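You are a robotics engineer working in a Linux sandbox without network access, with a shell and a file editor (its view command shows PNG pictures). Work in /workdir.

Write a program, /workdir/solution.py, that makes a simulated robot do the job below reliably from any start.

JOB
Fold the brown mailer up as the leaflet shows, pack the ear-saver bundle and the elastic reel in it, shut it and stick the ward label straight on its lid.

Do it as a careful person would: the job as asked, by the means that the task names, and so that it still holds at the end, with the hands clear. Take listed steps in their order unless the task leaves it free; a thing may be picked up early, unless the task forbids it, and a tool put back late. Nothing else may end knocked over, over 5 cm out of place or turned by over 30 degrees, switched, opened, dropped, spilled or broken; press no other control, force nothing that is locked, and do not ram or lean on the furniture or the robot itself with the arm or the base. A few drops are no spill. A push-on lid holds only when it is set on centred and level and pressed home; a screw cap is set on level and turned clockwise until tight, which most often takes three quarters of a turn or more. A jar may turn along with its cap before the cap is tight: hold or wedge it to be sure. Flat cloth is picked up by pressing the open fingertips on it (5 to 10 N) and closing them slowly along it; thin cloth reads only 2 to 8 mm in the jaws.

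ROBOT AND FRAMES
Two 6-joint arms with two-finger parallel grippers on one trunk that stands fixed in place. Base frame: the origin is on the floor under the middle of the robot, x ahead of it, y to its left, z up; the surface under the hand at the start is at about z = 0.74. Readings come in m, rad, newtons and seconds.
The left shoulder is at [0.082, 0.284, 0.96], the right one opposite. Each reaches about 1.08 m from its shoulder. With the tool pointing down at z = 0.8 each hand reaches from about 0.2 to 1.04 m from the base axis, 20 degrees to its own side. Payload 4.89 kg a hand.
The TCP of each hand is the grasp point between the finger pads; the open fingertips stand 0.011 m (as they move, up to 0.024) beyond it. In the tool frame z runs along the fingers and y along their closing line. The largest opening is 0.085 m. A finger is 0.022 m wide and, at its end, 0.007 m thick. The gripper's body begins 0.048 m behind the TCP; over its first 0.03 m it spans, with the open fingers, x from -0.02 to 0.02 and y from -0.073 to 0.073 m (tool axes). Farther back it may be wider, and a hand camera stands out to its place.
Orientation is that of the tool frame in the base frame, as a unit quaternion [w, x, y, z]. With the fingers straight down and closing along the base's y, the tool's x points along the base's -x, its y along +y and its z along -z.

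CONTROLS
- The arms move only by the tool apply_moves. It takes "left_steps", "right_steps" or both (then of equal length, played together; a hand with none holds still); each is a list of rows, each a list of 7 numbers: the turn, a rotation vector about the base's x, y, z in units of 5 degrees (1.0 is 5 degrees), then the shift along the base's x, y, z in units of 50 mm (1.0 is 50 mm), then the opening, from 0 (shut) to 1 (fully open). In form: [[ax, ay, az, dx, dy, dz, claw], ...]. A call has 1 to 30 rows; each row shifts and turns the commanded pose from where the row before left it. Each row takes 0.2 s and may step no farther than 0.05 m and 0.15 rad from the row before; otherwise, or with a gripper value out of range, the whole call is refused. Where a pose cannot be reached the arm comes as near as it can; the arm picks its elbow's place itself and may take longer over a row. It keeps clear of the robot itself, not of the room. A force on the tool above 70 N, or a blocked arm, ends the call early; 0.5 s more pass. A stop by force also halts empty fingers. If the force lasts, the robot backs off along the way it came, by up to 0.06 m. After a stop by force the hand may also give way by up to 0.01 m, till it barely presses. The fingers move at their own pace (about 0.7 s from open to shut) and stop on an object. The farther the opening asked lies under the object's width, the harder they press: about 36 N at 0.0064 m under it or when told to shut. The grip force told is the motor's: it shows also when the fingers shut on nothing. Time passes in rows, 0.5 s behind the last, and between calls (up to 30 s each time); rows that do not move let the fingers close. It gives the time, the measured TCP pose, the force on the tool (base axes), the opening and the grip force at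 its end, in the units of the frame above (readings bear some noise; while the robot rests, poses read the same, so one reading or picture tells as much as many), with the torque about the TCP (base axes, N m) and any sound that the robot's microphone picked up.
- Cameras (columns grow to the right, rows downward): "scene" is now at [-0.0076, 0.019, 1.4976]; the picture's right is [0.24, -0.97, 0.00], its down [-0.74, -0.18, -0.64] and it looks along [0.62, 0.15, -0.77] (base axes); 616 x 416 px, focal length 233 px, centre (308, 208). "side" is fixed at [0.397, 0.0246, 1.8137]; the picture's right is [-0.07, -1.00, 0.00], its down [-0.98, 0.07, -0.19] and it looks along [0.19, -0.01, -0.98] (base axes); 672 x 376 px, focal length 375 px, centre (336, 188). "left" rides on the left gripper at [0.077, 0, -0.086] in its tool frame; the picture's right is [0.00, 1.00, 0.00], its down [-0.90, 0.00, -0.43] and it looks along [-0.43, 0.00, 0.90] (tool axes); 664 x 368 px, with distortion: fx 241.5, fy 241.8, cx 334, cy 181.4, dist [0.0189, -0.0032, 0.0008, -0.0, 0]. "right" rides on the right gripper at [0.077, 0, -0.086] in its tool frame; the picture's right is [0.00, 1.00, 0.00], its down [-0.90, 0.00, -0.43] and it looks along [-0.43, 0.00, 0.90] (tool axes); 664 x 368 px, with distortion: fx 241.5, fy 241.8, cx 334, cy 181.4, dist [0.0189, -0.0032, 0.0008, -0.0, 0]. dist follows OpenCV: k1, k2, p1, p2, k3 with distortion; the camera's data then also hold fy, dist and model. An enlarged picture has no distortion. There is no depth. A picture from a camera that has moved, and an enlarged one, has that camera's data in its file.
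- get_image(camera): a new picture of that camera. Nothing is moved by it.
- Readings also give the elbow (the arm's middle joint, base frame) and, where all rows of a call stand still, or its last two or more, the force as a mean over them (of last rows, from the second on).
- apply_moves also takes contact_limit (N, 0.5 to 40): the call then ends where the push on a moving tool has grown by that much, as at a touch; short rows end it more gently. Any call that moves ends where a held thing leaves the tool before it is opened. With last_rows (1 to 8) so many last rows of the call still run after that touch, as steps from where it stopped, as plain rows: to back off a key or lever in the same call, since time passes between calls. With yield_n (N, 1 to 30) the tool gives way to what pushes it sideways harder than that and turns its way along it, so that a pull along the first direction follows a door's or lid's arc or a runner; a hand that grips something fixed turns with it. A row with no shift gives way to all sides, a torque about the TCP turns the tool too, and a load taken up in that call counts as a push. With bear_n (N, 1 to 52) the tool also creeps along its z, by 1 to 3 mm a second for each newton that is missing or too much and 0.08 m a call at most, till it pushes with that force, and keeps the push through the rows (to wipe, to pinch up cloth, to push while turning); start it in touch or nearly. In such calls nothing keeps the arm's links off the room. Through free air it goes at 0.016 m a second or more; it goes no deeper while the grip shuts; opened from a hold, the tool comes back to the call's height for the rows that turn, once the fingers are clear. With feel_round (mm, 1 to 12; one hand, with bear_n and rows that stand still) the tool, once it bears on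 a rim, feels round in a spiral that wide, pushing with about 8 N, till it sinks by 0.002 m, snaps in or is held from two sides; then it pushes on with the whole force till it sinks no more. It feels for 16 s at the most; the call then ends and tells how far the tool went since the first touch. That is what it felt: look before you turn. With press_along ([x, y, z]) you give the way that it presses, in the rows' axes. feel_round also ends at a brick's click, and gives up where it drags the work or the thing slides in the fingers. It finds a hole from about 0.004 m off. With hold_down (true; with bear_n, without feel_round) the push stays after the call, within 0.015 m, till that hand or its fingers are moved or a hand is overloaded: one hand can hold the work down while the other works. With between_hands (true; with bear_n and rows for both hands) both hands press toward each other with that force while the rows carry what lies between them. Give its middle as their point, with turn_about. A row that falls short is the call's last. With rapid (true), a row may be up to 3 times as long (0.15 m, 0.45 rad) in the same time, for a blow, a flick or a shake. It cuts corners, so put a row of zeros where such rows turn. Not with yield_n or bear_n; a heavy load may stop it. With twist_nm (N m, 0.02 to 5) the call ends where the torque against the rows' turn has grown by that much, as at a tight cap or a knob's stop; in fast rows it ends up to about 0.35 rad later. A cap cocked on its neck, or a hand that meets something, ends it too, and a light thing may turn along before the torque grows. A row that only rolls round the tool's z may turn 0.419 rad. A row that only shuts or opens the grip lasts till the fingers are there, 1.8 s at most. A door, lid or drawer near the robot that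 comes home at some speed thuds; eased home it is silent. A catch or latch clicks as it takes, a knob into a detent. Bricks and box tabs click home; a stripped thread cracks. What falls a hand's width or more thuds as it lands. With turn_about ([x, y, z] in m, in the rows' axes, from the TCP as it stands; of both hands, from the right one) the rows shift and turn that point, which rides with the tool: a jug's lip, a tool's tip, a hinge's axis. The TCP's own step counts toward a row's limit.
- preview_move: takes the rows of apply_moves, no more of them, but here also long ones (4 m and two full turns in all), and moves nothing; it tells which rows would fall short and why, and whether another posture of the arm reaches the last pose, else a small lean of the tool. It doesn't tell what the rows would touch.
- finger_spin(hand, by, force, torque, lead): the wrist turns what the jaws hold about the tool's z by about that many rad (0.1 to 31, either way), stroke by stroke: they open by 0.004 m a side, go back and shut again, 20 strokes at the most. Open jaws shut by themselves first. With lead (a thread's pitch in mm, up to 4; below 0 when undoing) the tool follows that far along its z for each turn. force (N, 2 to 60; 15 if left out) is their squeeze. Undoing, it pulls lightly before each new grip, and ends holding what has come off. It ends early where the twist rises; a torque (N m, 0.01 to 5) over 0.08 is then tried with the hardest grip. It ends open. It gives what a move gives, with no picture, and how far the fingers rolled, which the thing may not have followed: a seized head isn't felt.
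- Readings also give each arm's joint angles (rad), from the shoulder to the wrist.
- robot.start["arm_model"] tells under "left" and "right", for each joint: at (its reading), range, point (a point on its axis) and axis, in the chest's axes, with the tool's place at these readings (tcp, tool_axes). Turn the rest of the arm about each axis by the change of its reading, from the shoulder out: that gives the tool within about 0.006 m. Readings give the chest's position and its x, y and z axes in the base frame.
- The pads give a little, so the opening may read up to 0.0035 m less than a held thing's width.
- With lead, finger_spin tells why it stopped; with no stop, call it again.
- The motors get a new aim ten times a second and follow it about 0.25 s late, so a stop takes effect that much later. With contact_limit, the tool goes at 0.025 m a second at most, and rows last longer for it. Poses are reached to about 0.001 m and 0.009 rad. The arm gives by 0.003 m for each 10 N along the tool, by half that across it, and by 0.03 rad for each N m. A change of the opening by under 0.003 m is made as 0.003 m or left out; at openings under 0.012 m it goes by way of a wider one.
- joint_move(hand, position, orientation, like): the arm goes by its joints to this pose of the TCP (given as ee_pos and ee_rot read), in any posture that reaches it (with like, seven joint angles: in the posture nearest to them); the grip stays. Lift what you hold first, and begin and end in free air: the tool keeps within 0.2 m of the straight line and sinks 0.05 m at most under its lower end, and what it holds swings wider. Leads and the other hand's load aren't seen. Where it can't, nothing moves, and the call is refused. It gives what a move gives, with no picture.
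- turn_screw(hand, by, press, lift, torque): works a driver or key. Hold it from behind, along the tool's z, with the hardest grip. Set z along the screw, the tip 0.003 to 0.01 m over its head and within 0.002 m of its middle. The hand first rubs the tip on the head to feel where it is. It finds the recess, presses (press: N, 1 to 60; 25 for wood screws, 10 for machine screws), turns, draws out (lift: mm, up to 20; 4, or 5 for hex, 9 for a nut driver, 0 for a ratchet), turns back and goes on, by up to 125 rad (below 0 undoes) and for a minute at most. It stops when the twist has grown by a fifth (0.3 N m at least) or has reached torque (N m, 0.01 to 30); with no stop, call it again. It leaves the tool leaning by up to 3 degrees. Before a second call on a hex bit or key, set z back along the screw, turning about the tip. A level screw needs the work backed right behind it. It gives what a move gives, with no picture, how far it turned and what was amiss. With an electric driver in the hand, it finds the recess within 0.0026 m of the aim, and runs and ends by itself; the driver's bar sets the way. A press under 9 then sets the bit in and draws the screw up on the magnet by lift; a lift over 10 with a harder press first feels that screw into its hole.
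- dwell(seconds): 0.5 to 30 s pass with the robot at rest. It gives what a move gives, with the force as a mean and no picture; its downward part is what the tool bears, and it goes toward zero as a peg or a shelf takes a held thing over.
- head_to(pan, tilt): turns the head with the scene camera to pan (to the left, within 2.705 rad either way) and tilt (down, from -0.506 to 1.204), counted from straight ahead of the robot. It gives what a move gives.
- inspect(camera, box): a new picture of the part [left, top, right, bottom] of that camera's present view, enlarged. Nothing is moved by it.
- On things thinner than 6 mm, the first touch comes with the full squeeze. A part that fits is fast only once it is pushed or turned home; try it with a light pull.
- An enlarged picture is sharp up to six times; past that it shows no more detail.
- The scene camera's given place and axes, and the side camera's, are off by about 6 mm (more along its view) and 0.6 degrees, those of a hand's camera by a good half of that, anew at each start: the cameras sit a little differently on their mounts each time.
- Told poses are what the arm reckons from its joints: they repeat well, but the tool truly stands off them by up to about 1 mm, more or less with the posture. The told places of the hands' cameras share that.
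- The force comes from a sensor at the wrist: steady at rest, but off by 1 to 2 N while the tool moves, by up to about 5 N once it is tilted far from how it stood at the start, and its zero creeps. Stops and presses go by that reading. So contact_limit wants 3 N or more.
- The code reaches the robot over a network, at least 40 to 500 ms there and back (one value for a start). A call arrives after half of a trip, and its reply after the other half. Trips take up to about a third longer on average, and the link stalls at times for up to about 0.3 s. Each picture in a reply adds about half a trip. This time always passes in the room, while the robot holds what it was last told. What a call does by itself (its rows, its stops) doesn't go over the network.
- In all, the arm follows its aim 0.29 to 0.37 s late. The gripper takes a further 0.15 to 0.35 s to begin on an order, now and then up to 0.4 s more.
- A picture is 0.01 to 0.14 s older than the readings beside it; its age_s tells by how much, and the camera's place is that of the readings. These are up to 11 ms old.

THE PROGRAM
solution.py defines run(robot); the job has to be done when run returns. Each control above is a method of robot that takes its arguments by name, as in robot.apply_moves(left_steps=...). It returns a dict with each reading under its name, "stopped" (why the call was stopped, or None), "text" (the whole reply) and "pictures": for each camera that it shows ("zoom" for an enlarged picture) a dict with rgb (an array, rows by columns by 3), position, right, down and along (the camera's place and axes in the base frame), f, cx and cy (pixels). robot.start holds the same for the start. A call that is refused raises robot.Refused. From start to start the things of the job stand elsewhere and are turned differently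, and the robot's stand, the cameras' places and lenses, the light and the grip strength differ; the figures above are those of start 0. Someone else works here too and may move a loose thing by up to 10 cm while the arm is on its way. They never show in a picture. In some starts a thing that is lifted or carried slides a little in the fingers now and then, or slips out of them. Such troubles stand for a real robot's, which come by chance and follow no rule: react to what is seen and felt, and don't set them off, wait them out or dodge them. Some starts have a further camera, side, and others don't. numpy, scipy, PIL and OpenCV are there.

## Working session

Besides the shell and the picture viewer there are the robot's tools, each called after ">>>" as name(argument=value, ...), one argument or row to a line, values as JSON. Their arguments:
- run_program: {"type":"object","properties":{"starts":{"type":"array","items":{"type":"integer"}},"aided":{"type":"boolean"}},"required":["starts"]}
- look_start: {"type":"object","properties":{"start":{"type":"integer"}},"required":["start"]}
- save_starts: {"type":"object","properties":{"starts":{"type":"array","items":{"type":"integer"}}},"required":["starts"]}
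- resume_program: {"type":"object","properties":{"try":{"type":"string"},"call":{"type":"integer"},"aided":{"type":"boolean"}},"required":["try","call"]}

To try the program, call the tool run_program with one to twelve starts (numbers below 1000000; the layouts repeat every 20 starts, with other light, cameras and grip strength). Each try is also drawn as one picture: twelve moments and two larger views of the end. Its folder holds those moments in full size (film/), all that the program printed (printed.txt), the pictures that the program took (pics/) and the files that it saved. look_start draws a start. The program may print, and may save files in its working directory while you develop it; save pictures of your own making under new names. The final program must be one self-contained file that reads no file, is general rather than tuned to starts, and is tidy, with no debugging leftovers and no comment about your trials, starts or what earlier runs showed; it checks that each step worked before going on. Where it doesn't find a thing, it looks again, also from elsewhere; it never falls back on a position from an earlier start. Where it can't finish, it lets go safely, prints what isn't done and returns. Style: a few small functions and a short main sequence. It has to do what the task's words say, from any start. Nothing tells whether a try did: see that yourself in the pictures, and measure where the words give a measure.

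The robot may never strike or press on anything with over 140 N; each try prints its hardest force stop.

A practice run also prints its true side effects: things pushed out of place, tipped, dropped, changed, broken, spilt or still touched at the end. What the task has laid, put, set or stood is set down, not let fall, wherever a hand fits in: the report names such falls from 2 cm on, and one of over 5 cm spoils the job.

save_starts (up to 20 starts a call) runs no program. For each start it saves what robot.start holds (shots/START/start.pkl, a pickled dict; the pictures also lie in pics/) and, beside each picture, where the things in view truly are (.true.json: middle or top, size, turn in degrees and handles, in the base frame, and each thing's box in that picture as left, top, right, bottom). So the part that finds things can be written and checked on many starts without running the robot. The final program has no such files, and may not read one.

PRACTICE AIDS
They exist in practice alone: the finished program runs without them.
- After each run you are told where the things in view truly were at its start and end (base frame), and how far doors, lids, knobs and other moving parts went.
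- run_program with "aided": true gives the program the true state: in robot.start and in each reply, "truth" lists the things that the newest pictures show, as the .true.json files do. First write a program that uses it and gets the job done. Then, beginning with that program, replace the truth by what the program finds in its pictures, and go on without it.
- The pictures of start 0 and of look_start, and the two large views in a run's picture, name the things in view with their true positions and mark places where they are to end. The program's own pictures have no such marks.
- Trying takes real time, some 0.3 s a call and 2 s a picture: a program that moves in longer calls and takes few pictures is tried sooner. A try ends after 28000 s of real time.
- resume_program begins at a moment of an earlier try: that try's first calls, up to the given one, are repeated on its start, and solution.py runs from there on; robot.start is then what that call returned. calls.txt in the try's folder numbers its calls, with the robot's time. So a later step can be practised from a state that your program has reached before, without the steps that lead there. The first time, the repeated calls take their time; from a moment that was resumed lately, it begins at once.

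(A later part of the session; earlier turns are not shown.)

View /tmp/ends.png

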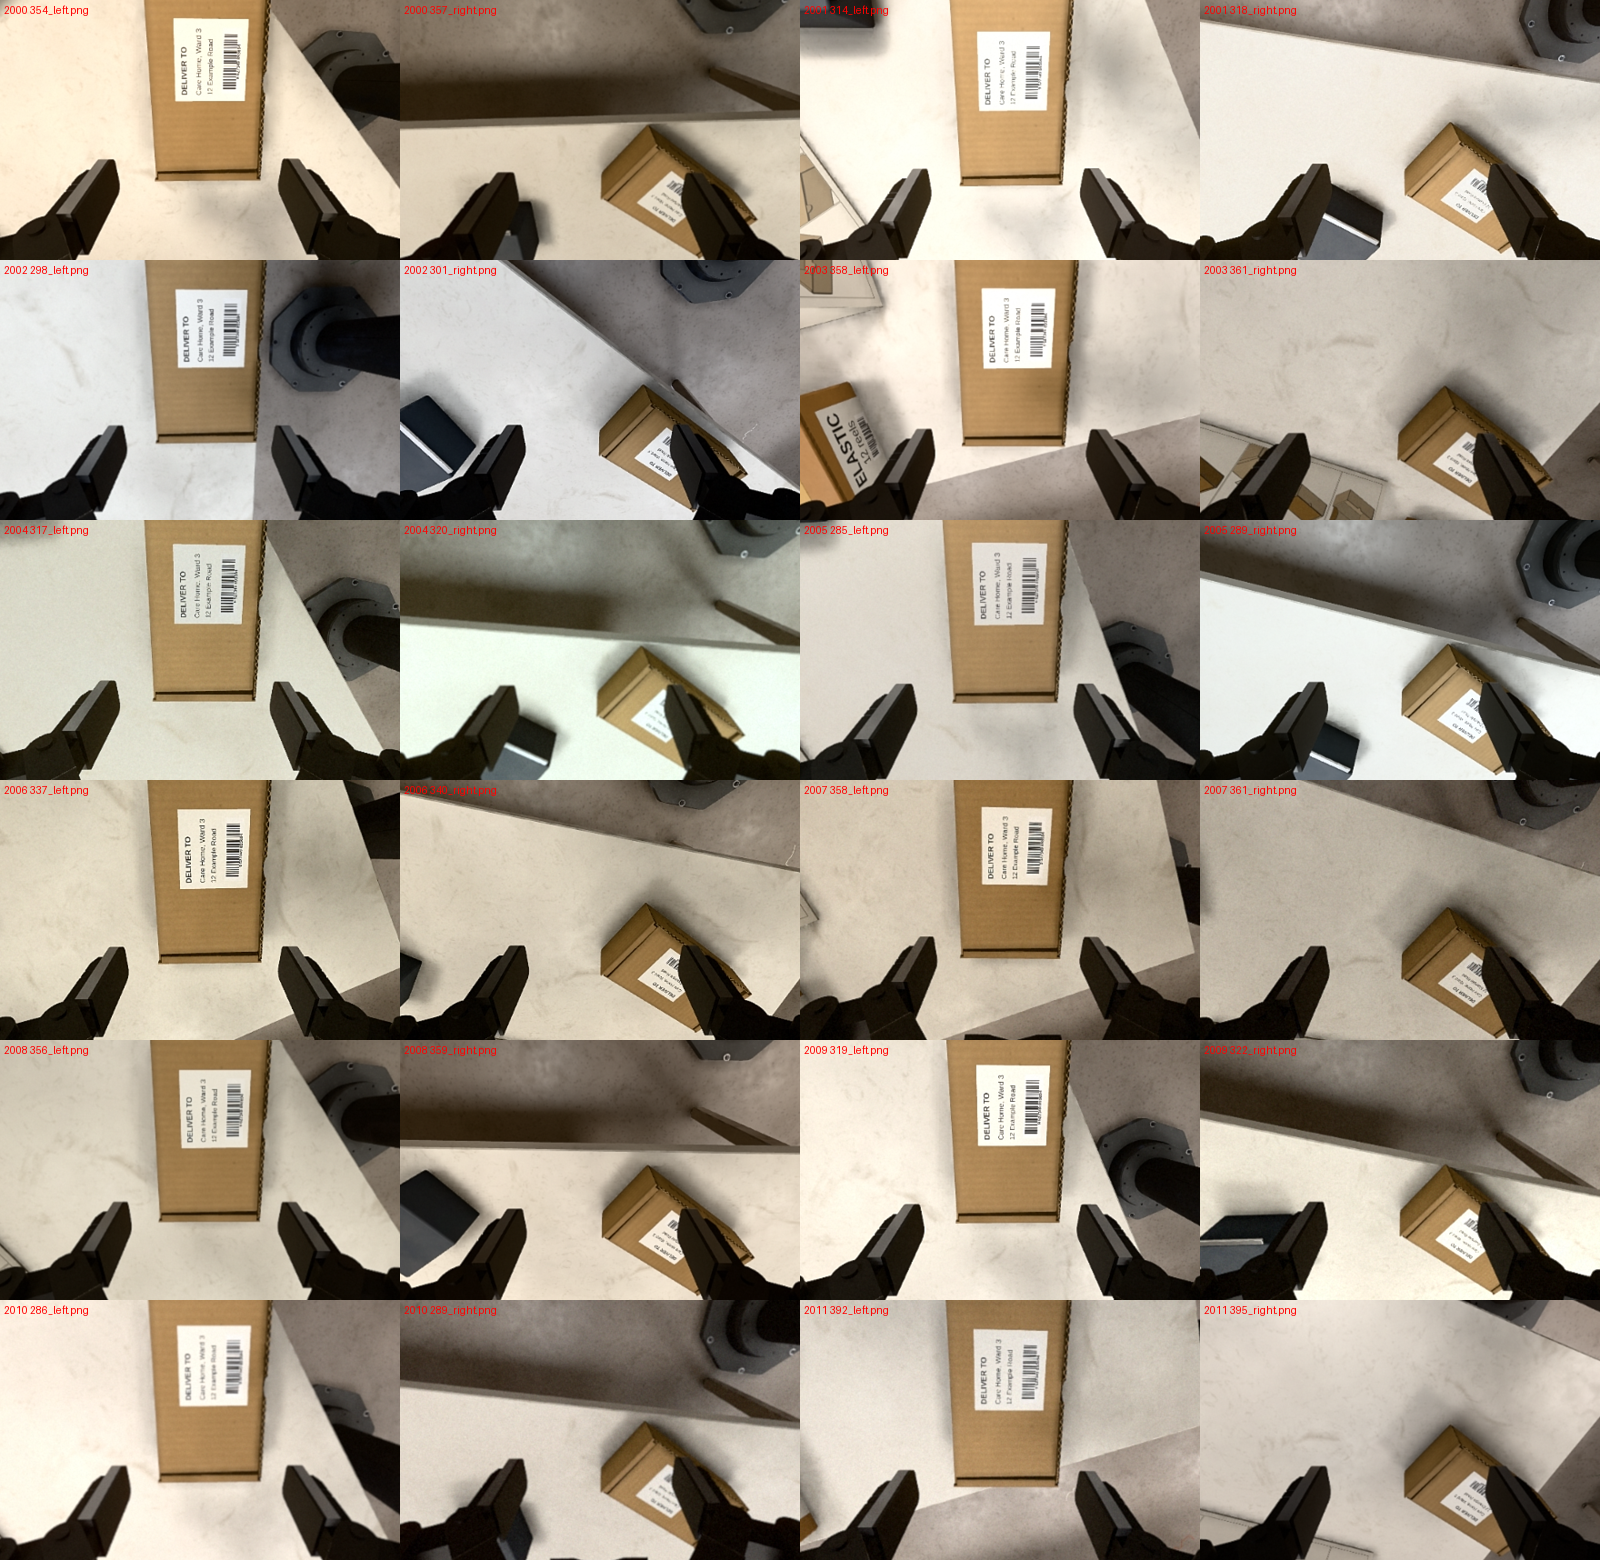

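```bash
cd /workdir; cat dev/p1_view.py
```

```text
# ---------------------------------------------------------------- pictures

class View:
    """A picture from a hand's camera: where it was taken from and how card-like, blue or dark each pixel is."""

    def __init__(self, picture, hand, mount_error=np.zeros(6)):
        self.hand = hand
        self.K = np.array([[picture['f'], 0, picture['cx'] - 0.5],
                           [0, picture.get('fy', picture['f']), picture['cy'] - 0.5], [0, 0, 1]])
        left, _, right = np.linalg.svd([picture['right'], picture['down'], picture['along']])
        self.told_axes, self.told_position = left @ right, np.array(picture['position']) * 1000
        self.correct(mount_error)
        rgb = cv2.undistort(picture['rgb'], self.K, np.array(picture.get('dist', np.zeros(5)), float))
        rgb = cv2.GaussianBlur(rgb.astype('f'), (0, 0), 0.7)
        darkest = rgb.min(2)
        self.rgb = rgb / np.median(rgb[darkest >= np.percentile(darkest, 88)], axis=0)
        red, green, blue = np.moveaxis(self.rgb, 2, 0)
        self.light = self.rgb.mean(2)
        self.brown = np.clip((red - blue) / (red + blue + 0.06) / 0.26, 0, 1.3)
        self.blue = np.clip(((blue - red) / (red + blue + 0.1) - 0.05) / 0.19, 0, 1) * (blue > 0.8 * green)
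        self.dark = np.clip((0.67 - self.rgb.max(2)) / 0.22, 0, 1)
        self.pale = np.clip(self.light, 0, 1) * np.clip(1.2 - self.brown, 0, 1)
        self.clear = np.ones_like(self.light)
        self.clear[:3] = self.clear[-3:] = self.clear[:, :3] = self.clear[:, -3:] = 0

    def hide_fingers(self, pose):
        """Leaves out the pixels that the camera's own gripper covers."""
        half, reach = pose.width / 2, finger_reach(pose.width)
        finger = ((13, half - 2, reach + 2), (13, half + 11, reach + 2),
                  (15, half + 23, reach - 42), (15, half - 2, reach - 42))
        links = finger[2], finger[3], (21, half + 34, reach - 46), (21, 76, -62), (21, 8, -58)
        for part in (finger, links, ((21, 0, -47), (21, 40, -47), (24, 40, -70), (24, 0, -70))):
            for side in NAME:
                corners = np.array([(x * i, y * side, z) for x, y, z in part for i in (-1, 1)])
                cv2.fillConvexPoly(self.clear, cv2.convexHull(self.project(pose.p + corners @ pose.R.T).astype('i')), 0)

    def hide_balls(self, balls, radii):
        for ball, radius in zip(balls, radii):
            if (ball - self.position) @ self.axes[2] > radius:
                outline = self.project(ball + 1.35 * radius * unit(np.argwhere(np.ones((4, 4, 4))) - 1.5))
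                cv2.fillConvexPoly(self.clear, cv2.convexHull(outline.astype('i')), 0)

    def correct(self, mount_error):
        """Allows for the camera's shift and turn on its mount."""
        self.position = self.told_position + mount_error[:3] @ self.told_axes
        self.axes = Rotation.from_rotvec(mount_error[3:], degrees=True).as_matrix() @ self.told_axes

    def project(self, points):
        seen = (points - self.position) @ self.axes.T @ self.K.T
        return np.clip(seen[..., :2] / np.maximum(seen[..., 2:], 1), -9000, 9000)

    def sample(self, image, points):
        """An image of this view's size, read at a grid of points in the room."""
        return read(image, self.project(points))

    def silhouette(self, solids, zoom=1):
        mask = np.zeros(np.multiply(self.light.shape, zoom), 'u1')
        for solid in solids:
            corners = ((self.project(solid) + 0.5) * zoom - 0.5) * 8
            cv2.fillConvexPoly(mask, cv2.convexHull(corners.round().astype('i')), 1, shift=3)
        return mask


def read(image, pixels):
    pixels = pixels.astype('f')
    return cv2.remap(image.astype('f', copy=False), pixels[..., 0], pixels[..., 1], cv2.INTER_LINEAR)


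# ---------------------------------------------------------------- shapes

def prism(outline, bottom, top):
    return np.array([(x, y, z) for z in (bottom, top) for x, y in outline], float)


def block(x0, x1, y0, y1, bottom, top):
    return prism([(x0, y0), (x1, y0), (x1, y1), (x0, y1)], bottom, top)


def disc(radius, bottom, top):
    return prism(radius * np.transpose(cos_sin(np.arange(0, 360, 15))), bottom, top)


def mirrored(half):
    return half + [(-x, y) for x, y in half[::-1]]


def mailer_panels():
    """For each panel: the panel it hangs on, its direction and distance from the middle, and its outline."""
    panels = {'floor': (None, Y, 0, mirrored([(103.3, -56.5), (103.3, 56.5)])),
              'front': ('floor', -Y, 56.5, mirrored([(100, -56.5), (100, -118.5)])),
              'back': ('floor', Y, 56.5, mirrored([(100, 56.5), (100, 119.5)])),
              'lid': ('back', Y, 119.5, mirrored([(92, 119.5), (92, 228)])),
              'tuck': ('lid', Y, 228, mirrored([(86.5, 228), (86.5, 265), (82, 278), (68, 284)]))}
    ear = [(100, 57.5), (147, 57.5), (151, 65), (151, 100), (126, 114.5), (100, 116)]
    sides = {'front ear': ('front', 100, [(x, -y) for x, y in ear]),
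             'back ear': ('back', 100, ear),
             'wing': ('lid', 92, [(92, 121), (105, 124), (121, 135), (144, 166), (144, 203), (92, 220)]),
             'outer wall': ('floor', 103.3, [(103.3, -57), (166.3, -57), (166.3, 57), (103.3, 57)]),
             'wall top': ('outer wall', 166.3, [(166.3, -53.5), (173.2, -53.5), (173.2, 53.5), (166.3, 53.5)]),
             'inner wall': ('wall top', 173.2, [(173.2, -53.5), (233, -50.5), (233, 50.5), (173.2, 53.5)])}
    for name, (parent, hinge, outline) in sides.items():
        for side in NAME:
            panels[name, side] = (parent if parent in panels else (parent, side), side * X, hinge,
                                  [(side * x, y) for x, y in outline])
    return panels


PANELS = mailer_panels()
Thing = namedtuple('Thing', 'colour solids marks level yaws spans least_score')
LABEL_HINGE = np.array([0, -11.5, 0])
LABEL_TAB, LABEL_BODY = block(-38, 38, -35, -11.5, 0, 0.3), block(-38, 38, -11.5, 35, 0, 0.3)
FLOOR, SHUT_BOX = block(-100, 100, -45, 56, 0, 0), block(-105, 105, -58, 58, 0, 66)
LABEL_ON_LID = np.array([18, 0, 64])
BLUE_ENDS = [block(-70, -20, -13, 13, 0, 19), block(20, 70, -13, 13, 0, 19)]
FEEDER_TOP = [block(-56, -40, -56, 55, 74, 75), block(40, 56, -56, 55, 74, 75), block(-56, 56, -10, 55, 74, 75)]
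LABEL_ON_FEEDER = np.array([0, -47.5, 75.5])
THINGS = {'bundle': Thing('blue', BLUE_ENDS, BLUE_ENDS, 15, range(0, 180, 10), (12, 12, 8), 0.75),
          'reel': Thing('dark', [disc(27, 0, 19)], [disc(27, 0, 19)], 15, [0], (0, 0, 0), 1.1),
          'feeder': Thing('dark', [block(-60, 60, -59, 59, 0, 75)], FEEDER_TOP, 75, range(0, 360, 6), (0, 0, 0), 0.9)}
ITEMS, MAILER = ('bundle', 'reel'), ('box', 'lid')
LID = ('lid', 'tuck', ('wing', LEFT), ('wing', RIGHT))


def mailer(folds):
    """The mailer's panels as solids, with its creases folded by these angles."""
    placed, solids = {None: (np.eye(3), np.zeros(3))}, []
    for name, (parent, outward, distance, outline) in PANELS.items():
        R, shift = placed[parent]
        hinge = outward * distance + 1.5 * Z
        fold = turn(np.cross(outward, Z), folds.get(name, 0))
        placed[name] = R @ fold, shift + R @ (hinge - fold @ hinge)
        solids.append(prism(outline, 0, 3) @ placed[name][0].T + placed[name][1])
    return solids


BLANK = Thing('brown', mailer({}), mailer({}), 0, range(0, 360, 4), (0, 0, 0), 0.9)


def edge_samples(solids, spacing=7):
    """Points along the edges of prisms, as corner numbers and how far between them each lies."""
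    samples, first = [], 0
    for solid in solids:
        n = len(solid) // 2
        for a, b in [(k + i, k + (i + 1) % n) for k in (0, n) for i in range(n)] + [(i, i + n) for i in range(n)]:
            count = int(np.linalg.norm(solid[a] - solid[b]) / spacing + 0.4)
            samples += [(first + a, first + b, (i + 0.5) / count) for i in range(count)]
        first += len(solid)
    a, b, part = np.transpose(samples)
    return a.astype(int), b.astype(int), part[:, None]


def along_edges(solids, samples):
    corners = np.vstack(solids)
    return corners[samples[0]] * (1 - samples[2]) + corners[samples[1]] * samples[2]


# ---------------------------------------------------------------- finding things

def round_kernel(radius):
    return cv2.getStructuringElement(cv2.MORPH_ELLIPSE, (2 * radius + 1,) * 2)


def level_grid(middle, radius, cell, z):
    steps = np.arange(-radius, radius + cell / 2, cell)
    xs, ys = np.meshgrid(middle[0] + steps, middle[1] + steps)
    return np.stack([xs, ys, np.full_like(xs, z, float)], -1)


def footprint(solids, grid):
    mask = np.zeros(grid.shape[:2], 'u1')
    for solid in solids:
        cells = (solid[:, :2] - grid[0, 0, :2]) / (grid[0, 1, 0] - grid[0, 0, 0])
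        cv2.fillConvexPoly(mask, cv2.convexHull((cells * 8).round().astype('i')), 1, shift=3)
    return mask


def search(views, colour, solids, grid, yaws, allowed=1):
    """Where a shape stands out in this colour on the grid's level: a list of (contrast, x, y, yaw)."""
    cell = grid[0, 1, 0] - grid[0, 0, 0]
    seen = sum(v.sample(v.clear, grid) for v in views)
    shade = (sum(v.sample(np.minimum(getattr(v, colour), 1) * v.clear, grid) for v in views) + 0.004) / (seen + 0.01)
    size = np.linalg.norm(np.vstack(solids)[:, :2], axis=1).max()
    rim = int(np.ceil(np.clip(size / 5, 10, 25) / cell))
    patch = level_grid((0, 0), (np.ceil(size / cell) + rim + 1) * cell, cell, 0)
    scores = []
    for yaw in yaws:
        turned = [solid @ turn(Z, yaw).T for solid in solids]
        inside = footprint(turned, patch)
        around = cv2.dilate(inside, round_kernel(rim)) - inside + 3 * (footprint([np.vstack(turned)], patch) - inside)
        scores.append(cv2.filter2D(shade, -1, inside / inside.sum() - around / around.sum()))
    contrast, best_yaw = np.max(scores, axis=0) * allowed, np.take(yaws, np.argmax(scores, axis=0))
    peaks = (contrast == ndimage.maximum_filter(contrast, int(40 / cell))) & (contrast > 0.36)
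    return sorted(zip(contrast[peaks], *grid[peaks].T[:2], best_yaw[peaks]), reverse=True)[:20]


def match_edges(view, colour, solids, samples, reach):
    """Looks across a shape's outline for the step in colour. Returns which samples found it, where, the
    outline's normals there and how many samples were in sight."""
    pixels = view.project(along_edges(solids, samples))
    corners = view.project(np.vstack(solids))
    normals = unit((corners[samples[1]] - corners[samples[0]])[:, ::-1] * (1, -1) + 1e-9)
    mask = view.silhouette(solids, 2)
    sides = read(mask, (pixels[:, None] + normals[:, None] * np.array([[-1], [1]]) + 0.5) * 2 - 0.5)
    normals *= np.sign(sides[:, :1] - sides[:, 1:])
    offsets = np.arange(-reach - 3, reach + 3.1, 0.5)
    lines = pixels[:, None] + normals[:, None] * offsets[:, None]
    in_sight = (np.abs(sides[:, 0] - sides[:, 1]) > 0.7) & (read(view.clear, lines).min(1) > 0.9)
    profile = read(getattr(view, colour), lines)
    step = profile[:, :-8] - profile[:, 8:]
    peak = np.argmax(step[:, 2:-2] * (1 - 0.3 * np.abs(offsets[6:-6]) / reach), axis=1) + 6
    rows, near = np.arange(len(peak))[:, None], peak[:, None] + np.arange(-5, 6)
    slope = np.maximum(0, profile[rows, near - 1] - profile[rows, near + 1]) ** 2 + 1e-9
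    found = pixels + normals * ((slope * offsets[near]).sum(1) / slope.sum(1))[:, None]
    good = in_sight & (step[rows[:, 0], peak - 4] > 0.3)
    return good, found[good], normals[good], in_sight.sum()


def fit(views, colour, shape, guess, doubt, reaches=(10, 5, 3)):
    """Fits the numbers of shape(numbers), a list of solids, to its outlines in the views. doubt tells how far
    each may be from its guess. Returns the numbers and the share of the outline that agrees."""
    numbers = guess = np.array(guess, float)
    samples = edge_samples(shape(guess))
    for reach in reaches:
        solids = shape(numbers)
        matches = [match_edges(view, colour, solids, samples, reach) for view in views]

        def misses(trial):
            points = along_edges(shape(trial), samples)
            return np.concatenate([((view.project(points[good]) - found) * normals).sum(1)
                                   for view, (good, found, normals, _) in zip(views, matches)])

        def costs(trial):
            miss = misses(trial) / (reach / 4)
            return np.r_[np.sign(miss) * np.sqrt(np.log1p(miss ** 2)), (trial - guess) / doubt]

        numbers = optimize.least_squares(costs, numbers, x_scale=doubt, max_nfev=15).x
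    return numbers, (np.abs(misses(numbers)) < 1.5).sum() / (sum(m[3] for m in matches) + 10)


def sweep(views, colour, shape, guess, spans):
    """Moves each number in turn, within its span, to where the shape covers most of the colour."""
    weights = [(np.minimum(getattr(view, colour), 1) - 0.5) * view.clear for view in views]

    def cover(numbers):
        solids = shape(numbers)
        return sum((view.silhouette(solids) * weight).sum() for view, weight in zip(views, weights))

    numbers = np.array(guess, float)
    for scale in (1, 0.5, 0.15):
        for change in np.diag(spans)[np.nonzero(spans)] * scale:
            trials = [(cover(numbers + change * t) - 25 * abs(t), t) for t in np.linspace(-1, 1, 11)]
            numbers = numbers + change * max(trials)[1]
    return numbers


def locate(views, thing, grid, allowed=1):
    """The place on the table that fits a thing best, or None."""
    found, shape = [], partial(standing, thing.solids)
    for contrast, *guess in search(views, thing.colour, thing.marks, grid, thing.yaws, allowed):
        guess = sweep(views, thing.colour, shape, guess, thing.spans)
        place, agreement = fit(views, thing.colour, shape, guess, (12, 12, 25), (10, 8, 6, 4, 3))
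        found.append((contrast + agreement, *place))
    return np.array(max(found)[1:]) if found and max(found)[0] > thing.least_score else None


def reel_in_box(view, frame):
    """The place of the reel in the box's shade, told by its pale core in a black ring, or None."""
    grid = frame.to_base(level_grid((0, 0), 110, 1, 22))
    radius = np.linalg.norm(level_grid((0, 0), 22, 1, 0), axis=-1)
    match = cv2.matchTemplate(view.sample(np.log(view.rgb[..., 0] + 0.03), grid), (radius < 11.5).astype('f'),
                              cv2.TM_CCOEFF_NORMED, mask=((radius > 9) & (radius < 22)).astype('f'))
    grid = grid[22:-22, 22:-22]
    match = np.nan_to_num(match, posinf=0) * view.sample(view.clear, grid)
    return np.array([*grid.reshape(-1, 3)[match.argmax(), :2], frame.yaw]) if match.max() > 0.55 else None


def label_shape(frame, middle, pitch, numbers):
    """The label's tab and body. The tab is pitched about its hinge, and the body droops from it."""
    x, y, skew, droop, roll = numbers
    parts = LABEL_TAB, (LABEL_BODY - LABEL_HINGE) @ turn(X, droop) + LABEL_HINGE
    parts = [part @ turn(Z, -skew) + (x, y, 0) - LABEL_HINGE for part in parts]
    return [frame.to_base(part @ turn(Y, roll) @ turn(X, pitch) + LABEL_HINGE + middle) for part in parts]


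def fit_label(views, frame, middle, pitch=0):
    """How far the label's middle is from this point of the frame (x, y) and how far it is turned, or None."""
    doubt = (6, 6, 8, 0.5 + pitch / 3, 0.5 + pitch / 10)
    guesses = [(0, 0, 0, droop * pitch, 0) for droop in (0.25, 0.7)]
    guesses += [(x, y, skew, 0.25 * pitch, 0) for x in (-10, 10) for y in (-10, 10) for skew in (-18, 0, 18)]
    shape = partial(label_shape, frame, middle, pitch)
    fits = [fit(views, 'pale', shape, guess, doubt, (14, 8, 5, 3)) for guess in guesses]
    numbers, agreement = max(fits, key=lambda result: result[1])
    return numbers[:3] if agreement > 0.4 else None


def facing_label(views, place):
    """The feeder's place, turned by quarters till its front is the side with the white label."""
    def darkness(turned):
        patch = Frame(*turned).to_base(level_grid((0, -34), 20, 2, LABEL_ON_FEEDER[2]))
        return sum(view.sample(view.dark * view.clear, patch).sum() for view in views)

    return min((place + (0, 0, angle) for angle in (0, 90, 180, -90)), key=darkness)


def standing(solids, place, z=0):
    return [Frame(*place[:3]).to_base(solid + z * Z) for solid in solids]
```

```bash
cd /workdir; head -c 900 runs/078_start2003/calls.txt; echo; for d in runs/078_*; do echo $d $(grep -c . $d/calls.txt) dwell=$(grep -c dwell $d/calls.txt) thud=$(grep -ci thud $d/calls.txt) left=$(grep -ci "left the tool" $d/calls.txt) stop=$(grep -ci "stop" $d/calls.txt); done
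```

```text
1 2.7 s apply_moves
2 3.0 s get_image
3 3.5 s get_image
4 5.9 s apply_moves
5 6.2 s get_image
6 6.7 s get_image
7 42.2 s apply_moves
8 42.6 s get_image
9 45.5 s apply_moves
10 45.8 s get_image
11 48.8 s apply_moves
12 51.0 s apply_moves
13 52.6 s apply_moves
14 58.0 s apply_moves
15 59.1 s apply_moves
16 61.4 s apply_moves
17 63.2 s apply_moves
18 64.7 s apply_moves
19 66.9 s apply_moves
20 67.2 s get_image
21 72.8 s apply_moves
22 73.1 s get_image
23 75.2 s apply_moves
24 75.5 s get_image
25 78.5 s apply_moves
26 80.7 s apply_moves
27 82.2 s apply_moves
28 87.2 s apply_moves
29 90.8 s apply_moves
30 92.7 s apply_moves
31 93.3 s get_image
32 129.0 s apply_moves
33 129.3 s get_image
34 131.4 s apply_moves
35 131.8 s get_image
36 134.5 s apply_moves
37 136.7 s apply_moves
38 138.2 s apply_moves
39 144.0 s apply_moves
40 145.2 s apply_moves
41 147.3 s apply_moves
42 149.1 s apply_moves
43 1
runs/078_start2000 319 dwell=3 thud=0 left=0 stop=0
runs/078_start2001 280 dwell=3 thud=0 left=0 stop=0
runs/078_start2002 264 dwell=3 thud=0 left=0 stop=0
runs/078_start2003 322 dwell=3 thud=0 left=0 stop=0
runs/078_start2004 284 dwell=3 thud=0 left=0 stop=0
runs/078_start2005 252 dwell=3 thud=0 left=0 stop=0
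runs/078_start2006 301 dwell=3 thud=0 left=0 stop=0
runs/078_start2007 325 dwell=3 thud=0 left=0 stop=0
runs/078_start2008 322 dwell=3 thud=0 left=0 stop=0
runs/078_start2009 286 dwell=3 thud=0 left=0 stop=0
runs/078_start2010 252 dwell=3 thud=0 left=0 stop=0
runs/078_start2011 355 dwell=3 thud=0 left=0 stop=0
```

>>> run_program(
  starts=[2012,2013,2014,2015,2016,2017,2018,2019,2023,2026],
)

```text
start 2012: the program ran to its end; ended at 734 s after 309 calls; force stops 0; side effects: none; picture: runs/079_start2012/film.png
truly, at the start (base frame, m): brown mailer middle [0.424, -0.432, 0.741], turned -103.0 degrees; ear-saver bundle middle [0.333, -0.112, 0.749], turned 51.0 degrees; brown mailer inside top [0.428, -0.433, 0.743], turned -103.0 degrees; elastic reel middle [0.635, -0.163, 0.749], turned -76.0 degrees; ward label middle [0.466, -0.745, 0.815], turned -76.0 degrees; label feeder middle [0.512, -0.734, 0.777], turned -76.0 degrees; brown mailer right lid wing middle [0.568, -0.584, 0.741], turned to 0.0 degrees (shut 90.0, open 0.0); brown mailer right back ear middle [0.48, -0.574, 0.741], turned to 0.0 degrees (shut 90.0, open 0.0); brown mailer lid middle [0.594, -0.472, 0.741], turned to -0.0 degrees (shut 90.0, open 0.0); brown mailer back wall middle [0.51, -0.452, 0.741], turned to -0.0 degrees (shut 90.0, open 0.0); brown mailer right outer wall middle [0.393, -0.564, 0.741], turned to -0.0 degrees (shut 90.0, open 0.0); brown mailer right wall top middle [0.385, -0.598, 0.741], turned to 0.0 degrees (shut 90.0, open 0.0); brown mailer right inner wall middle [0.378, -0.631, 0.741], turned to 0.0 degrees (shut 90.0, open 0.0); brown mailer tuck flap middle [0.674, -0.49, 0.741], turned to -0.0 degrees (shut 90.0, open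 0.0); brown mailer right front ear middle [0.311, -0.534, 0.741], turned to -0.0 degrees (shut 90.0, open 0.0); brown mailer left lid wing middle [0.62, -0.36, 0.741], turned to 0.0 degrees (shut 90.0, open 0.0)
truly, at the end (base frame, m): brown mailer middle [0.529, -0.287, 0.741], turned -89.0 degrees; ear-saver bundle middle [0.333, -0.112, 0.749], turned 51.0 degrees; brown mailer inside top [0.533, -0.287, 0.743], turned -89.0 degrees; elastic reel middle [0.618, -0.185, 0.749], turned -50.0 degrees; ward label middle [0.466, -0.745, 0.815], turned -76.0 degrees; brown mailer tuck flap middle [0.597, -0.286, 0.942], turned to -0.0 degrees (shut 90.0, open 0.0); brown mailer right lid wing middle [0.594, -0.401, 0.86], turned to 0.4 degrees (shut 90.0, open 0.0); brown mailer lid middle [0.592, -0.286, 0.859], turned to 0.0 degrees (shut 90.0, open 0.0); brown mailer left lid wing middle [0.595, -0.171, 0.859], turned to -12.8 degrees (shut 90.0, open 0.0); brown mailer front wall middle [0.46, -0.288, 0.77], turned to 66.7 degrees (shut 90.0, open 0.0); brown mailer right front ear middle [0.463, -0.413, 0.769], turned to -0.2 degrees (shut 90.0, open 0.0); brown mailer left inner wall middle [0.525, -0.089, 0.767], turned to -0.2 degrees (shut 90.0, open 0.0); brown mailer left front ear middle [0.481, -0.183, 0.779], turned to 78.4 degrees (shut 90.0, open 0.0); brown mailer back wall middle [0.587, -0.286, 0.773], turned to 86.8 degrees (shut 90.0, open 0.0); brown mailer right back ear middle [0.601, -0.408, 0.771], turned to -28.7 degrees (shut 90.0, open 0.0); brown mailer right outer wall middle [0.531, -0.422, 0.742], turned to 0.0 degrees (shut 90.0, open 0.0)
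truly, parts that move: brown mailer right lid wing turns from 90 (shut) to 0 (open) degrees: 0 at the start, 0 to 0.7 on the way, 0.4 at the end; brown mailer right back ear turns from 90 (shut) to 0 (open) degrees: 0 at the start, -64.4 to 0.4 on the way, -28.7 at the end; brown mailer lid turns from 90 (shut) to 0 (open) degrees: -0 at the start, -0.4 to 8.4 on the way, 0 at the end; brown mailer back wall turns from 90 (shut) to 0 (open) degrees: -0 at the start, -0.1 to 157.7 on the way, 86.8 at the end; brown mailer right outer wall turns from 90 (shut) to 0 (open) degrees: -0 at the start, -0 to 2.3 on the way, 0 at the end; brown mailer right wall top turns from 90 (shut) to 0 (open) degrees: 0 at the start, 0 to 0 on the way, -0 at the end; brown mailer right inner wall turns from 90 (shut) to 0 (open) degrees: 0 at the start, 0 to 0 on the way, -0 at the end; brown mailer tuck flap turns from 90 (shut) to 0 (open) degrees: -0 at the start, -0 to -0 on the way, -0 at the end
Done: finding the things.
Done: folding front and back wall.
Stopped: the left side wall did not click home. Not done: folding the side walls, packing, shutting the lid, sticking the label on.

start 2013: the program ran to its end; ended at 1013 s after 342 calls; force stops 0; side effects: none; picture: runs/079_start2013/film.png
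truly, at the start (base frame, m): brown mailer middle [0.359, -0.42, 0.741], turned -101.0 degrees; ear-saver bundle middle [0.278, -0.131, 0.749], turned 75.0 degrees; brown mailer inside top [0.363, -0.421, 0.743], turned -101.0 degrees; elastic reel middle [0.436, -0.109, 0.749], turned -175.0 degrees; ward label middle [0.363, -0.816, 0.815], turned -101.0 degrees; small stock carton middle [0.83, -0.11, 0.785], turned -90.0 degrees; brown mailer right lid wing middle [0.509, -0.566, 0.741], turned to 0.0 degrees (shut 90.0, open 0.0); brown mailer right back ear middle [0.421, -0.559, 0.741], turned to 0.0 degrees (shut 90.0, open 0.0); label feeder middle [0.41, -0.826, 0.777], turned -101.0 degrees; brown mailer right wall top middle [0.327, -0.587, 0.741], turned to 0.0 degrees (shut 90.0, open 0.0); brown mailer right inner wall middle [0.321, -0.62, 0.741], turned to 0.0 degrees (shut 90.0, open 0.0); brown mailer right outer wall middle [0.334, -0.553, 0.741], turned to -0.0 degrees (shut 90.0, open 0.0); brown mailer lid middle [0.53, -0.452, 0.741], turned to -0.0 degrees (shut 90.0, open 0.0); brown mailer back wall middle [0.445, -0.436, 0.741], turned to -0.0 degrees (shut 90.0, open 0.0); brown mailer tuck flap middle [0.612, -0.468, 0.741], turned to -0.0 degrees (shut 90.0, open 0.0); brown mailer left inner wall middle [0.397, -0.219, 0.741], turned to 0.0 degrees (shut 90.0, open 0.0)
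truly, at the end (base frame, m): brown mailer middle [0.547, -0.136, 0.741], turned -117.0 degrees; ear-saver bundle middle [0.523, -0.126, 0.752], turned -116.0 degrees; brown mailer inside top [0.551, -0.138, 0.743], turned -117.0 degrees; elastic reel middle [0.565, -0.146, 0.752], turned 100.0 degrees; ward label middle [0.535, -0.153, 0.804], turned -117.0 degrees; brown mailer left wall top middle [0.592, -0.047, 0.804], turned to 92.6 degrees (shut 90.0, open 0.0); brown mailer right wall top middle [0.502, -0.226, 0.804], turned to 92.7 degrees (shut 90.0, open 0.0); brown mailer left front ear middle [0.563, -0.033, 0.772], turned to 89.5 degrees (shut 90.0, open 0.0); brown mailer right front ear middle [0.474, -0.212, 0.772], turned to 89.5 degrees (shut 90.0, open 0.0); brown mailer left outer wall middle [0.593, -0.044, 0.773], turned to 89.6 degrees (shut 90.0, open 0.0); brown mailer left lid wing middle [0.587, -0.059, 0.78], turned to 103.2 degrees (shut 90.0, open 0.0); brown mailer right outer wall middle [0.501, -0.229, 0.773], turned to 89.6 degrees (shut 90.0, open 0.0); brown mailer left inner wall middle [0.59, -0.05, 0.773], turned to 86.7 degrees (shut 90.0, open 0.0); brown mailer right lid wing middle [0.509, -0.214, 0.78], turned to 103.2 degrees (shut 90.0, open 0.0); brown mailer right inner wall middle [0.504, -0.223, 0.773], turned to 86.6 degrees (shut 90.0, open 0.0); brown mailer left back ear middle [0.619, -0.061, 0.771], turned to 89.5 degrees (shut 90.0, open 0.0)
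truly, parts that move: brown mailer right lid wing turns from 90 (shut) to 0 (open) degrees: 0 at the start, 0 to 172 on the way, 103.2 at the end; brown mailer right back ear turns from 90 (shut) to 0 (open) degrees: 0 at the start, -62.3 to 154.9 on the way, 89.5 at the end; brown mailer right wall top turns from 90 (shut) to 0 (open) degrees: 0 at the start, 0 to 98.5 on the way, 92.7 at the end; brown mailer right inner wall turns from 90 (shut) to 0 (open) degrees: 0 at the start, 0 to 106.4 on the way, 86.6 at the end; brown mailer right outer wall turns from 90 (shut) to 0 (open) degrees: -0 at the start, -0 to 90.5 on the way, 89.6 at the end; brown mailer lid turns from 90 (shut) to 0 (open) degrees: -0 at the start, -1.2 to 91.5 on the way, 91.5 at the end; brown mailer back wall turns from 90 (shut) to 0 (open) degrees: -0 at the start, -0.1 to 157.5 on the way, 90.9 at the end; brown mailer tuck flap turns from 90 (shut) to 0 (open) degrees: -0 at the start, -0 to 111 on the way, 88.1 at the end
Done: finding the things.
Done: folding front and back wall.
Done: folding the side walls.
Done: packing.
Done: shutting the lid.
Done: sticking the label on.
The mailer is folded, packed, shut and labelled.

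start 2014: the program ran to its end; ended at 664 s after 281 calls; force stops 0; side effects: none; picture: runs/079_start2014/film.png
truly, at the start (base frame, m): brown mailer middle [0.561, -0.001, 0.741], turned -65.0 degrees; ear-saver bundle middle [0.587, 0.301, 0.749], turned 50.0 degrees; brown mailer inside top [0.564, 0.001, 0.743], turned -65.0 degrees; elastic reel middle [0.515, 0.365, 0.749], turned -49.0 degrees; ward label middle [0.782, -0.295, 0.815], turned -75.0 degrees; brown mailer right inner wall middle [0.646, -0.186, 0.741], turned to 0.0 degrees (shut 90.0, open 0.0); brown mailer right wall top middle [0.632, -0.155, 0.741], turned to 0.0 degrees (shut 90.0, open 0.0); brown mailer right outer wall middle [0.617, -0.123, 0.741], turned to -0.0 degrees (shut 90.0, open 0.0); label feeder middle [0.828, -0.283, 0.777], turned -75.0 degrees; brown mailer right front ear middle [0.534, -0.15, 0.741], turned to -0.0 degrees (shut 90.0, open 0.0); brown mailer right back ear middle [0.692, -0.078, 0.741], turned to 0.0 degrees (shut 90.0, open 0.0); brown mailer right lid wing middle [0.768, -0.032, 0.741], turned to 0.0 degrees (shut 90.0, open 0.0); brown mailer front wall middle [0.481, -0.037, 0.741], turned to 0.0 degrees (shut 90.0, open 0.0); small stock carton middle [0.7, 0.544, 0.785], turned -45.0 degrees; brown mailer back wall middle [0.641, 0.036, 0.741], turned to -0.0 degrees (shut 90.0, open 0.0); leaflet middle [0.918, 0.241, 0.873], turned -44.0 degrees
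truly, at the end (base frame, m): brown mailer middle [0.564, -0.047, 0.741], turned -81.0 degrees; ear-saver bundle middle [0.537, -0.05, 0.752], turned -81.0 degrees; brown mailer inside top [0.568, -0.046, 0.743], turned -81.0 degrees; elastic reel middle [0.583, -0.042, 0.752], turned -44.0 degrees; ward label middle [0.563, -0.066, 0.804], turned -82.0 degrees; brown mailer left wall top middle [0.548, 0.052, 0.804], turned to 91.9 degrees (shut 90.0, open 0.0); brown mailer right wall top middle [0.579, -0.146, 0.804], turned to 94.4 degrees (shut 90.0, open 0.0); brown mailer left front ear middle [0.517, 0.047, 0.772], turned to 89.5 degrees (shut 90.0, open 0.0); brown mailer left outer wall middle [0.548, 0.056, 0.773], turned to 89.6 degrees (shut 90.0, open 0.0); brown mailer right outer wall middle [0.58, -0.149, 0.773], turned to 89.6 degrees (shut 90.0, open 0.0); brown mailer left lid wing middle [0.551, 0.039, 0.78], turned to 103.2 degrees (shut 90.0, open 0.0); brown mailer left inner wall middle [0.549, 0.049, 0.773], turned to 87.5 degrees (shut 90.0, open 0.0); brown mailer right lid wing middle [0.578, -0.132, 0.78], turned to 103.2 degrees (shut 90.0, open 0.0); brown mailer right inner wall middle [0.579, -0.142, 0.773], turned to 85.0 degrees (shut 90.0, open 0.0); brown mailer left back ear middle [0.579, 0.057, 0.771], turned to 89.5 degrees (shut 90.0, open 0.0); brown mailer lid middle [0.564, -0.046, 0.802], turned to 91.5 degrees (shut 90.0, open 0.0)
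truly, parts that move: brown mailer right inner wall turns from 90 (shut) to 0 (open) degrees: 0 at the start, 0 to 96.5 on the way, 85 at the end; brown mailer right wall top turns from 90 (shut) to 0 (open) degrees: 0 at the start, 0 to 99.5 on the way, 94.4 at the end; brown mailer right outer wall turns from 90 (shut) to 0 (open) degrees: -0 at the start, -0 to 90.4 on the way, 89.6 at the end; brown mailer right front ear turns from 90 (shut) to 0 (open) degrees: -0 at the start, -0.2 to 165.1 on the way, 89.5 at the end; brown mailer right back ear turns from 90 (shut) to 0 (open) degrees: 0 at the start, -63.2 to 153.7 on the way, 89.5 at the end; brown mailer right lid wing turns from 90 (shut) to 0 (open) degrees: 0 at the start, 0 to 172 on the way, 103.2 at the end; brown mailer front wall turns from 90 (shut) to 0 (open) degrees: 0 at the start, -0.2 to 133.5 on the way, 89.4 at the end; brown mailer back wall turns from 90 (shut) to 0 (open) degrees: -0 at the start, -0.1 to 157.2 on the way, 90.9 at the end
Done: finding the things.
Done: folding front and back wall.
Done: folding the side walls.
Done: packing.
Done: shutting the lid.
Done: sticking the label on.
The mailer is folded, packed, shut and labelled.

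start 2015: the program ran to its end; ended at 1013 s after 360 calls; force stops 0; side effects: none; picture: runs/079_start2015/film.png
truly, at the start (base frame, m): brown mailer middle [0.704, -0.053, 0.741], turned 83.0 degrees; ear-saver bundle middle [0.589, 0.207, 0.749], turned -157.0 degrees; brown mailer inside top [0.7, -0.053, 0.743], turned 83.0 degrees; elastic reel middle [0.453, 0.218, 0.749], turned -2.0 degrees; ward label middle [0.937, -0.301, 0.815], turned -67.0 degrees; brown mailer left back ear middle [0.602, -0.167, 0.741], turned to 0.0 degrees (shut 90.0, open 0.0); brown mailer left wall top middle [0.683, -0.222, 0.741], turned to 0.0 degrees (shut 90.0, open 0.0); brown mailer left inner wall middle [0.679, -0.256, 0.741], turned to 0.0 degrees (shut 90.0, open 0.0); brown mailer left outer wall middle [0.687, -0.187, 0.741], turned to -0.0 degrees (shut 90.0, open 0.0); brown mailer left lid wing middle [0.516, -0.147, 0.741], turned to 0.0 degrees (shut 90.0, open 0.0); brown mailer right inner wall middle [0.728, 0.149, 0.741], turned to 0.0 degrees (shut 90.0, open 0.0); brown mailer right wall top middle [0.724, 0.115, 0.741], turned to 0.0 degrees (shut 90.0, open 0.0); brown mailer left front ear middle [0.774, -0.188, 0.741], turned to -0.0 degrees (shut 90.0, open 0.0); brown mailer right back ear middle [0.633, 0.081, 0.741], turned to 0.0 degrees (shut 90.0, open 0.0); small stock carton middle [0.735, 0.438, 0.785], turned -45.0 degrees; brown mailer right outer wall middle [0.72, 0.081, 0.741], turned to -0.0 degrees (shut 90.0, open 0.0)
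truly, at the end (base frame, m): brown mailer middle [0.604, -0.134, 0.741], turned -70.0 degrees; ear-saver bundle middle [0.577, -0.141, 0.752], turned 110.0 degrees; brown mailer inside top [0.608, -0.133, 0.743], turned -70.0 degrees; elastic reel middle [0.621, -0.128, 0.752], turned 20.0 degrees; ward label middle [0.606, -0.155, 0.804], turned -70.0 degrees; brown mailer left wall top middle [0.57, -0.04, 0.805], turned to 90.0 degrees (shut 90.0, open 0.0); brown mailer right wall top middle [0.639, -0.228, 0.804], turned to 93.6 degrees (shut 90.0, open 0.0); brown mailer left front ear middle [0.54, -0.051, 0.772], turned to 89.5 degrees (shut 90.0, open 0.0); brown mailer right front ear middle [0.609, -0.239, 0.772], turned to 89.5 degrees (shut 90.0, open 0.0); brown mailer left outer wall middle [0.569, -0.037, 0.773], turned to 89.6 degrees (shut 90.0, open 0.0); brown mailer right outer wall middle [0.64, -0.231, 0.773], turned to 89.6 degrees (shut 90.0, open 0.0); brown mailer left lid wing middle [0.575, -0.052, 0.78], turned to 103.2 degrees (shut 90.0, open 0.0); brown mailer left inner wall middle [0.571, -0.044, 0.774], turned to 89.4 degrees (shut 90.0, open 0.0); brown mailer right lid wing middle [0.635, -0.215, 0.78], turned to 103.2 degrees (shut 90.0, open 0.0); brown mailer right inner wall middle [0.637, -0.225, 0.773], turned to 85.8 degrees (shut 90.0, open 0.0); brown mailer left back ear middle [0.599, -0.03, 0.771], turned to 89.5 degrees (shut 90.0, open 0.0)
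truly, parts that move: brown mailer left back ear turns from 90 (shut) to 0 (open) degrees: 0 at the start, -62.5 to 151.8 on the way, 89.5 at the end; brown mailer left wall top turns from 90 (shut) to 0 (open) degrees: 0 at the start, -1 to 97.9 on the way, 90 at the end; brown mailer left inner wall turns from 90 (shut) to 0 (open) degrees: 0 at the start, 0 to 106.9 on the way, 89.4 at the end; brown mailer left outer wall turns from 90 (shut) to 0 (open) degrees: -0 at the start, -0 to 90.4 on the way, 89.6 at the end; brown mailer left lid wing turns from 90 (shut) to 0 (open) degrees: 0 at the start, 0 to 172 on the way, 103.2 at the end; brown mailer right inner wall turns from 90 (shut) to 0 (open) degrees: 0 at the start, -0.1 to 100 on the way, 85.8 at the end; brown mailer right wall top turns from 90 (shut) to 0 (open) degrees: 0 at the start, -0.1 to 98.5 on the way, 93.6 at the end; brown mailer left front ear turns from 90 (shut) to 0 (open) degrees: -0 at the start, -0.1 to 160.7 on the way, 89.5 at the end
Done: finding the things.
Done: folding front and back wall.
Done: folding the side walls.
Done: packing.
Done: shutting the lid.
Done: sticking the label on.
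The mailer is folded, packed, shut and labelled.

start 2016: the program ran to its end; ended at 784 s after 305 calls; force stops 0; side effects: none; picture: runs/079_start2016/film.png
truly, at the start (base frame, m): brown mailer middle [0.596, -0.005, 0.741], turned -34.0 degrees; ear-saver bundle middle [0.477, 0.224, 0.749], turned 88.0 degrees; brown mailer inside top [0.599, -0.002, 0.743], turned -34.0 degrees; elastic reel middle [0.654, 0.332, 0.749], turned 51.0 degrees; ward label middle [0.968, -0.222, 0.815], turned -10.0 degrees; brown mailer right front ear middle [0.652, -0.147, 0.741], turned to -0.0 degrees (shut 90.0, open 0.0); brown mailer right inner wall middle [0.766, -0.118, 0.741], turned to 0.0 degrees (shut 90.0, open 0.0); brown mailer right wall top middle [0.738, -0.099, 0.741], turned to 0.0 degrees (shut 90.0, open 0.0); brown mailer right outer wall middle [0.709, -0.08, 0.741], turned to -0.0 degrees (shut 90.0, open 0.0); brown mailer front wall middle [0.548, -0.078, 0.741], turned to 0.0 degrees (shut 90.0, open 0.0); brown mailer left lid wing middle [0.597, 0.204, 0.741], turned to 0.0 degrees (shut 90.0, open 0.0); brown mailer right back ear middle [0.748, -0.002, 0.741], turned to 0.0 degrees (shut 90.0, open 0.0); brown mailer left back ear middle [0.54, 0.136, 0.741], turned to 0.0 degrees (shut 90.0, open 0.0); label feeder middle [0.977, -0.175, 0.777], turned -10.0 degrees; brown mailer tuck flap middle [0.739, 0.209, 0.741], turned to -0.0 degrees (shut 90.0, open 0.0); small stock carton middle [0.771, 0.545, 0.785], turned -45.0 degrees
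truly, at the end (base frame, m): brown mailer middle [0.685, -0.085, 0.741], turned -72.0 degrees; ear-saver bundle middle [0.659, -0.091, 0.752], turned 108.0 degrees; brown mailer inside top [0.689, -0.084, 0.743], turned -72.0 degrees; elastic reel middle [0.702, -0.079, 0.752], turned 65.0 degrees; ward label middle [0.689, -0.106, 0.804], turned -71.0 degrees; brown mailer left wall top middle [0.653, 0.01, 0.804], turned to 91.4 degrees (shut 90.0, open 0.0); brown mailer right wall top middle [0.717, -0.18, 0.804], turned to 93.2 degrees (shut 90.0, open 0.0); brown mailer left front ear middle [0.623, 0.0, 0.772], turned to 89.5 degrees (shut 90.0, open 0.0); brown mailer right front ear middle [0.687, -0.19, 0.772], turned to 89.5 degrees (shut 90.0, open 0.0); brown mailer left outer wall middle [0.652, 0.013, 0.773], turned to 89.6 degrees (shut 90.0, open 0.0); brown mailer right outer wall middle [0.718, -0.183, 0.773], turned to 89.6 degrees (shut 90.0, open 0.0); brown mailer left lid wing middle [0.659, -0.002, 0.78], turned to 103.2 degrees (shut 90.0, open 0.0); brown mailer left inner wall middle [0.655, 0.006, 0.773], turned to 87.9 degrees (shut 90.0, open 0.0); brown mailer right lid wing middle [0.714, -0.167, 0.78], turned to 103.2 degrees (shut 90.0, open 0.0); brown mailer right inner wall middle [0.716, -0.177, 0.773], turned to 86.1 degrees (shut 90.0, open 0.0); brown mailer left back ear middle [0.683, 0.02, 0.771], turned to 89.5 degrees (shut 90.0, open 0.0)
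truly, parts that move: brown mailer right front ear turns from 90 (shut) to 0 (open) degrees: -0 at the start, -1.4 to 159.5 on the way, 89.5 at the end; brown mailer right inner wall turns from 90 (shut) to 0 (open) degrees: 0 at the start, 0 to 97.5 on the way, 86.1 at the end; brown mailer right wall top turns from 90 (shut) to 0 (open) degrees: 0 at the start, 0 to 98.6 on the way, 93.2 at the end; brown mailer right outer wall turns from 90 (shut) to 0 (open) degrees: -0 at the start, -0 to 90.4 on the way, 89.6 at the end; brown mailer front wall turns from 90 (shut) to 0 (open) degrees: 0 at the start, 0 to 135.2 on the way, 89.4 at the end; brown mailer left lid wing turns from 90 (shut) to 0 (open) degrees: 0 at the start, -0.1 to 172 on the way, 103.2 at the end; brown mailer right back ear turns from 90 (shut) to 0 (open) degrees: 0 at the start, -62.9 to 155 on the way, 89.5 at the end; brown mailer left back ear turns from 90 (shut) to 0 (open) degrees: 0 at the start, -62.8 to 153.2 on the way, 89.5 at the end
Done: finding the things.
Done: folding front and back wall.
Done: folding the side walls.
Done: packing.
Done: shutting the lid.
Done: sticking the label on.
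The mailer is folded, packed, shut and labelled.

start 2017: the program ran to its end; ended at 709 s after 286 calls; force stops 0; side effects: none; picture: runs/079_start2017/film.png
truly, at the start (base frame, m): brown mailer middle [0.6, -0.079, 0.741], turned -17.0 degrees; ear-saver bundle middle [0.386, 0.08, 0.749], turned 46.0 degrees; brown mailer inside top [0.601, -0.075, 0.743], turned -17.0 degrees; elastic reel middle [0.302, 0.121, 0.749], turned -177.0 degrees; ward label middle [0.881, -0.221, 0.815], turned -31.0 degrees; brown mailer tuck flap middle [0.676, 0.167, 0.741], turned to -0.0 degrees (shut 90.0, open 0.0); small stock carton middle [0.7, 0.474, 0.785], turned -45.0 degrees; brown mailer lid middle [0.651, 0.087, 0.741], turned to -0.0 degrees (shut 90.0, open 0.0); brown mailer left lid wing middle [0.541, 0.122, 0.741], turned to 0.0 degrees (shut 90.0, open 0.0); brown mailer front wall middle [0.574, -0.163, 0.741], turned to 0.0 degrees (shut 90.0, open 0.0); brown mailer right lid wing middle [0.761, 0.054, 0.741], turned to 0.0 degrees (shut 90.0, open 0.0); leaflet middle [0.95, 0.167, 0.873], turned -44.0 degrees; brown mailer left front ear middle [0.455, -0.125, 0.741], turned to -0.0 degrees (shut 90.0, open 0.0); brown mailer back wall middle [0.626, 0.005, 0.741], turned to -0.0 degrees (shut 90.0, open 0.0); brown mailer right front ear middle [0.694, -0.199, 0.741], turned to -0.0 degrees (shut 90.0, open 0.0); brown mailer left back ear middle [0.506, 0.04, 0.741], turned to 0.0 degrees (shut 90.0, open 0.0)
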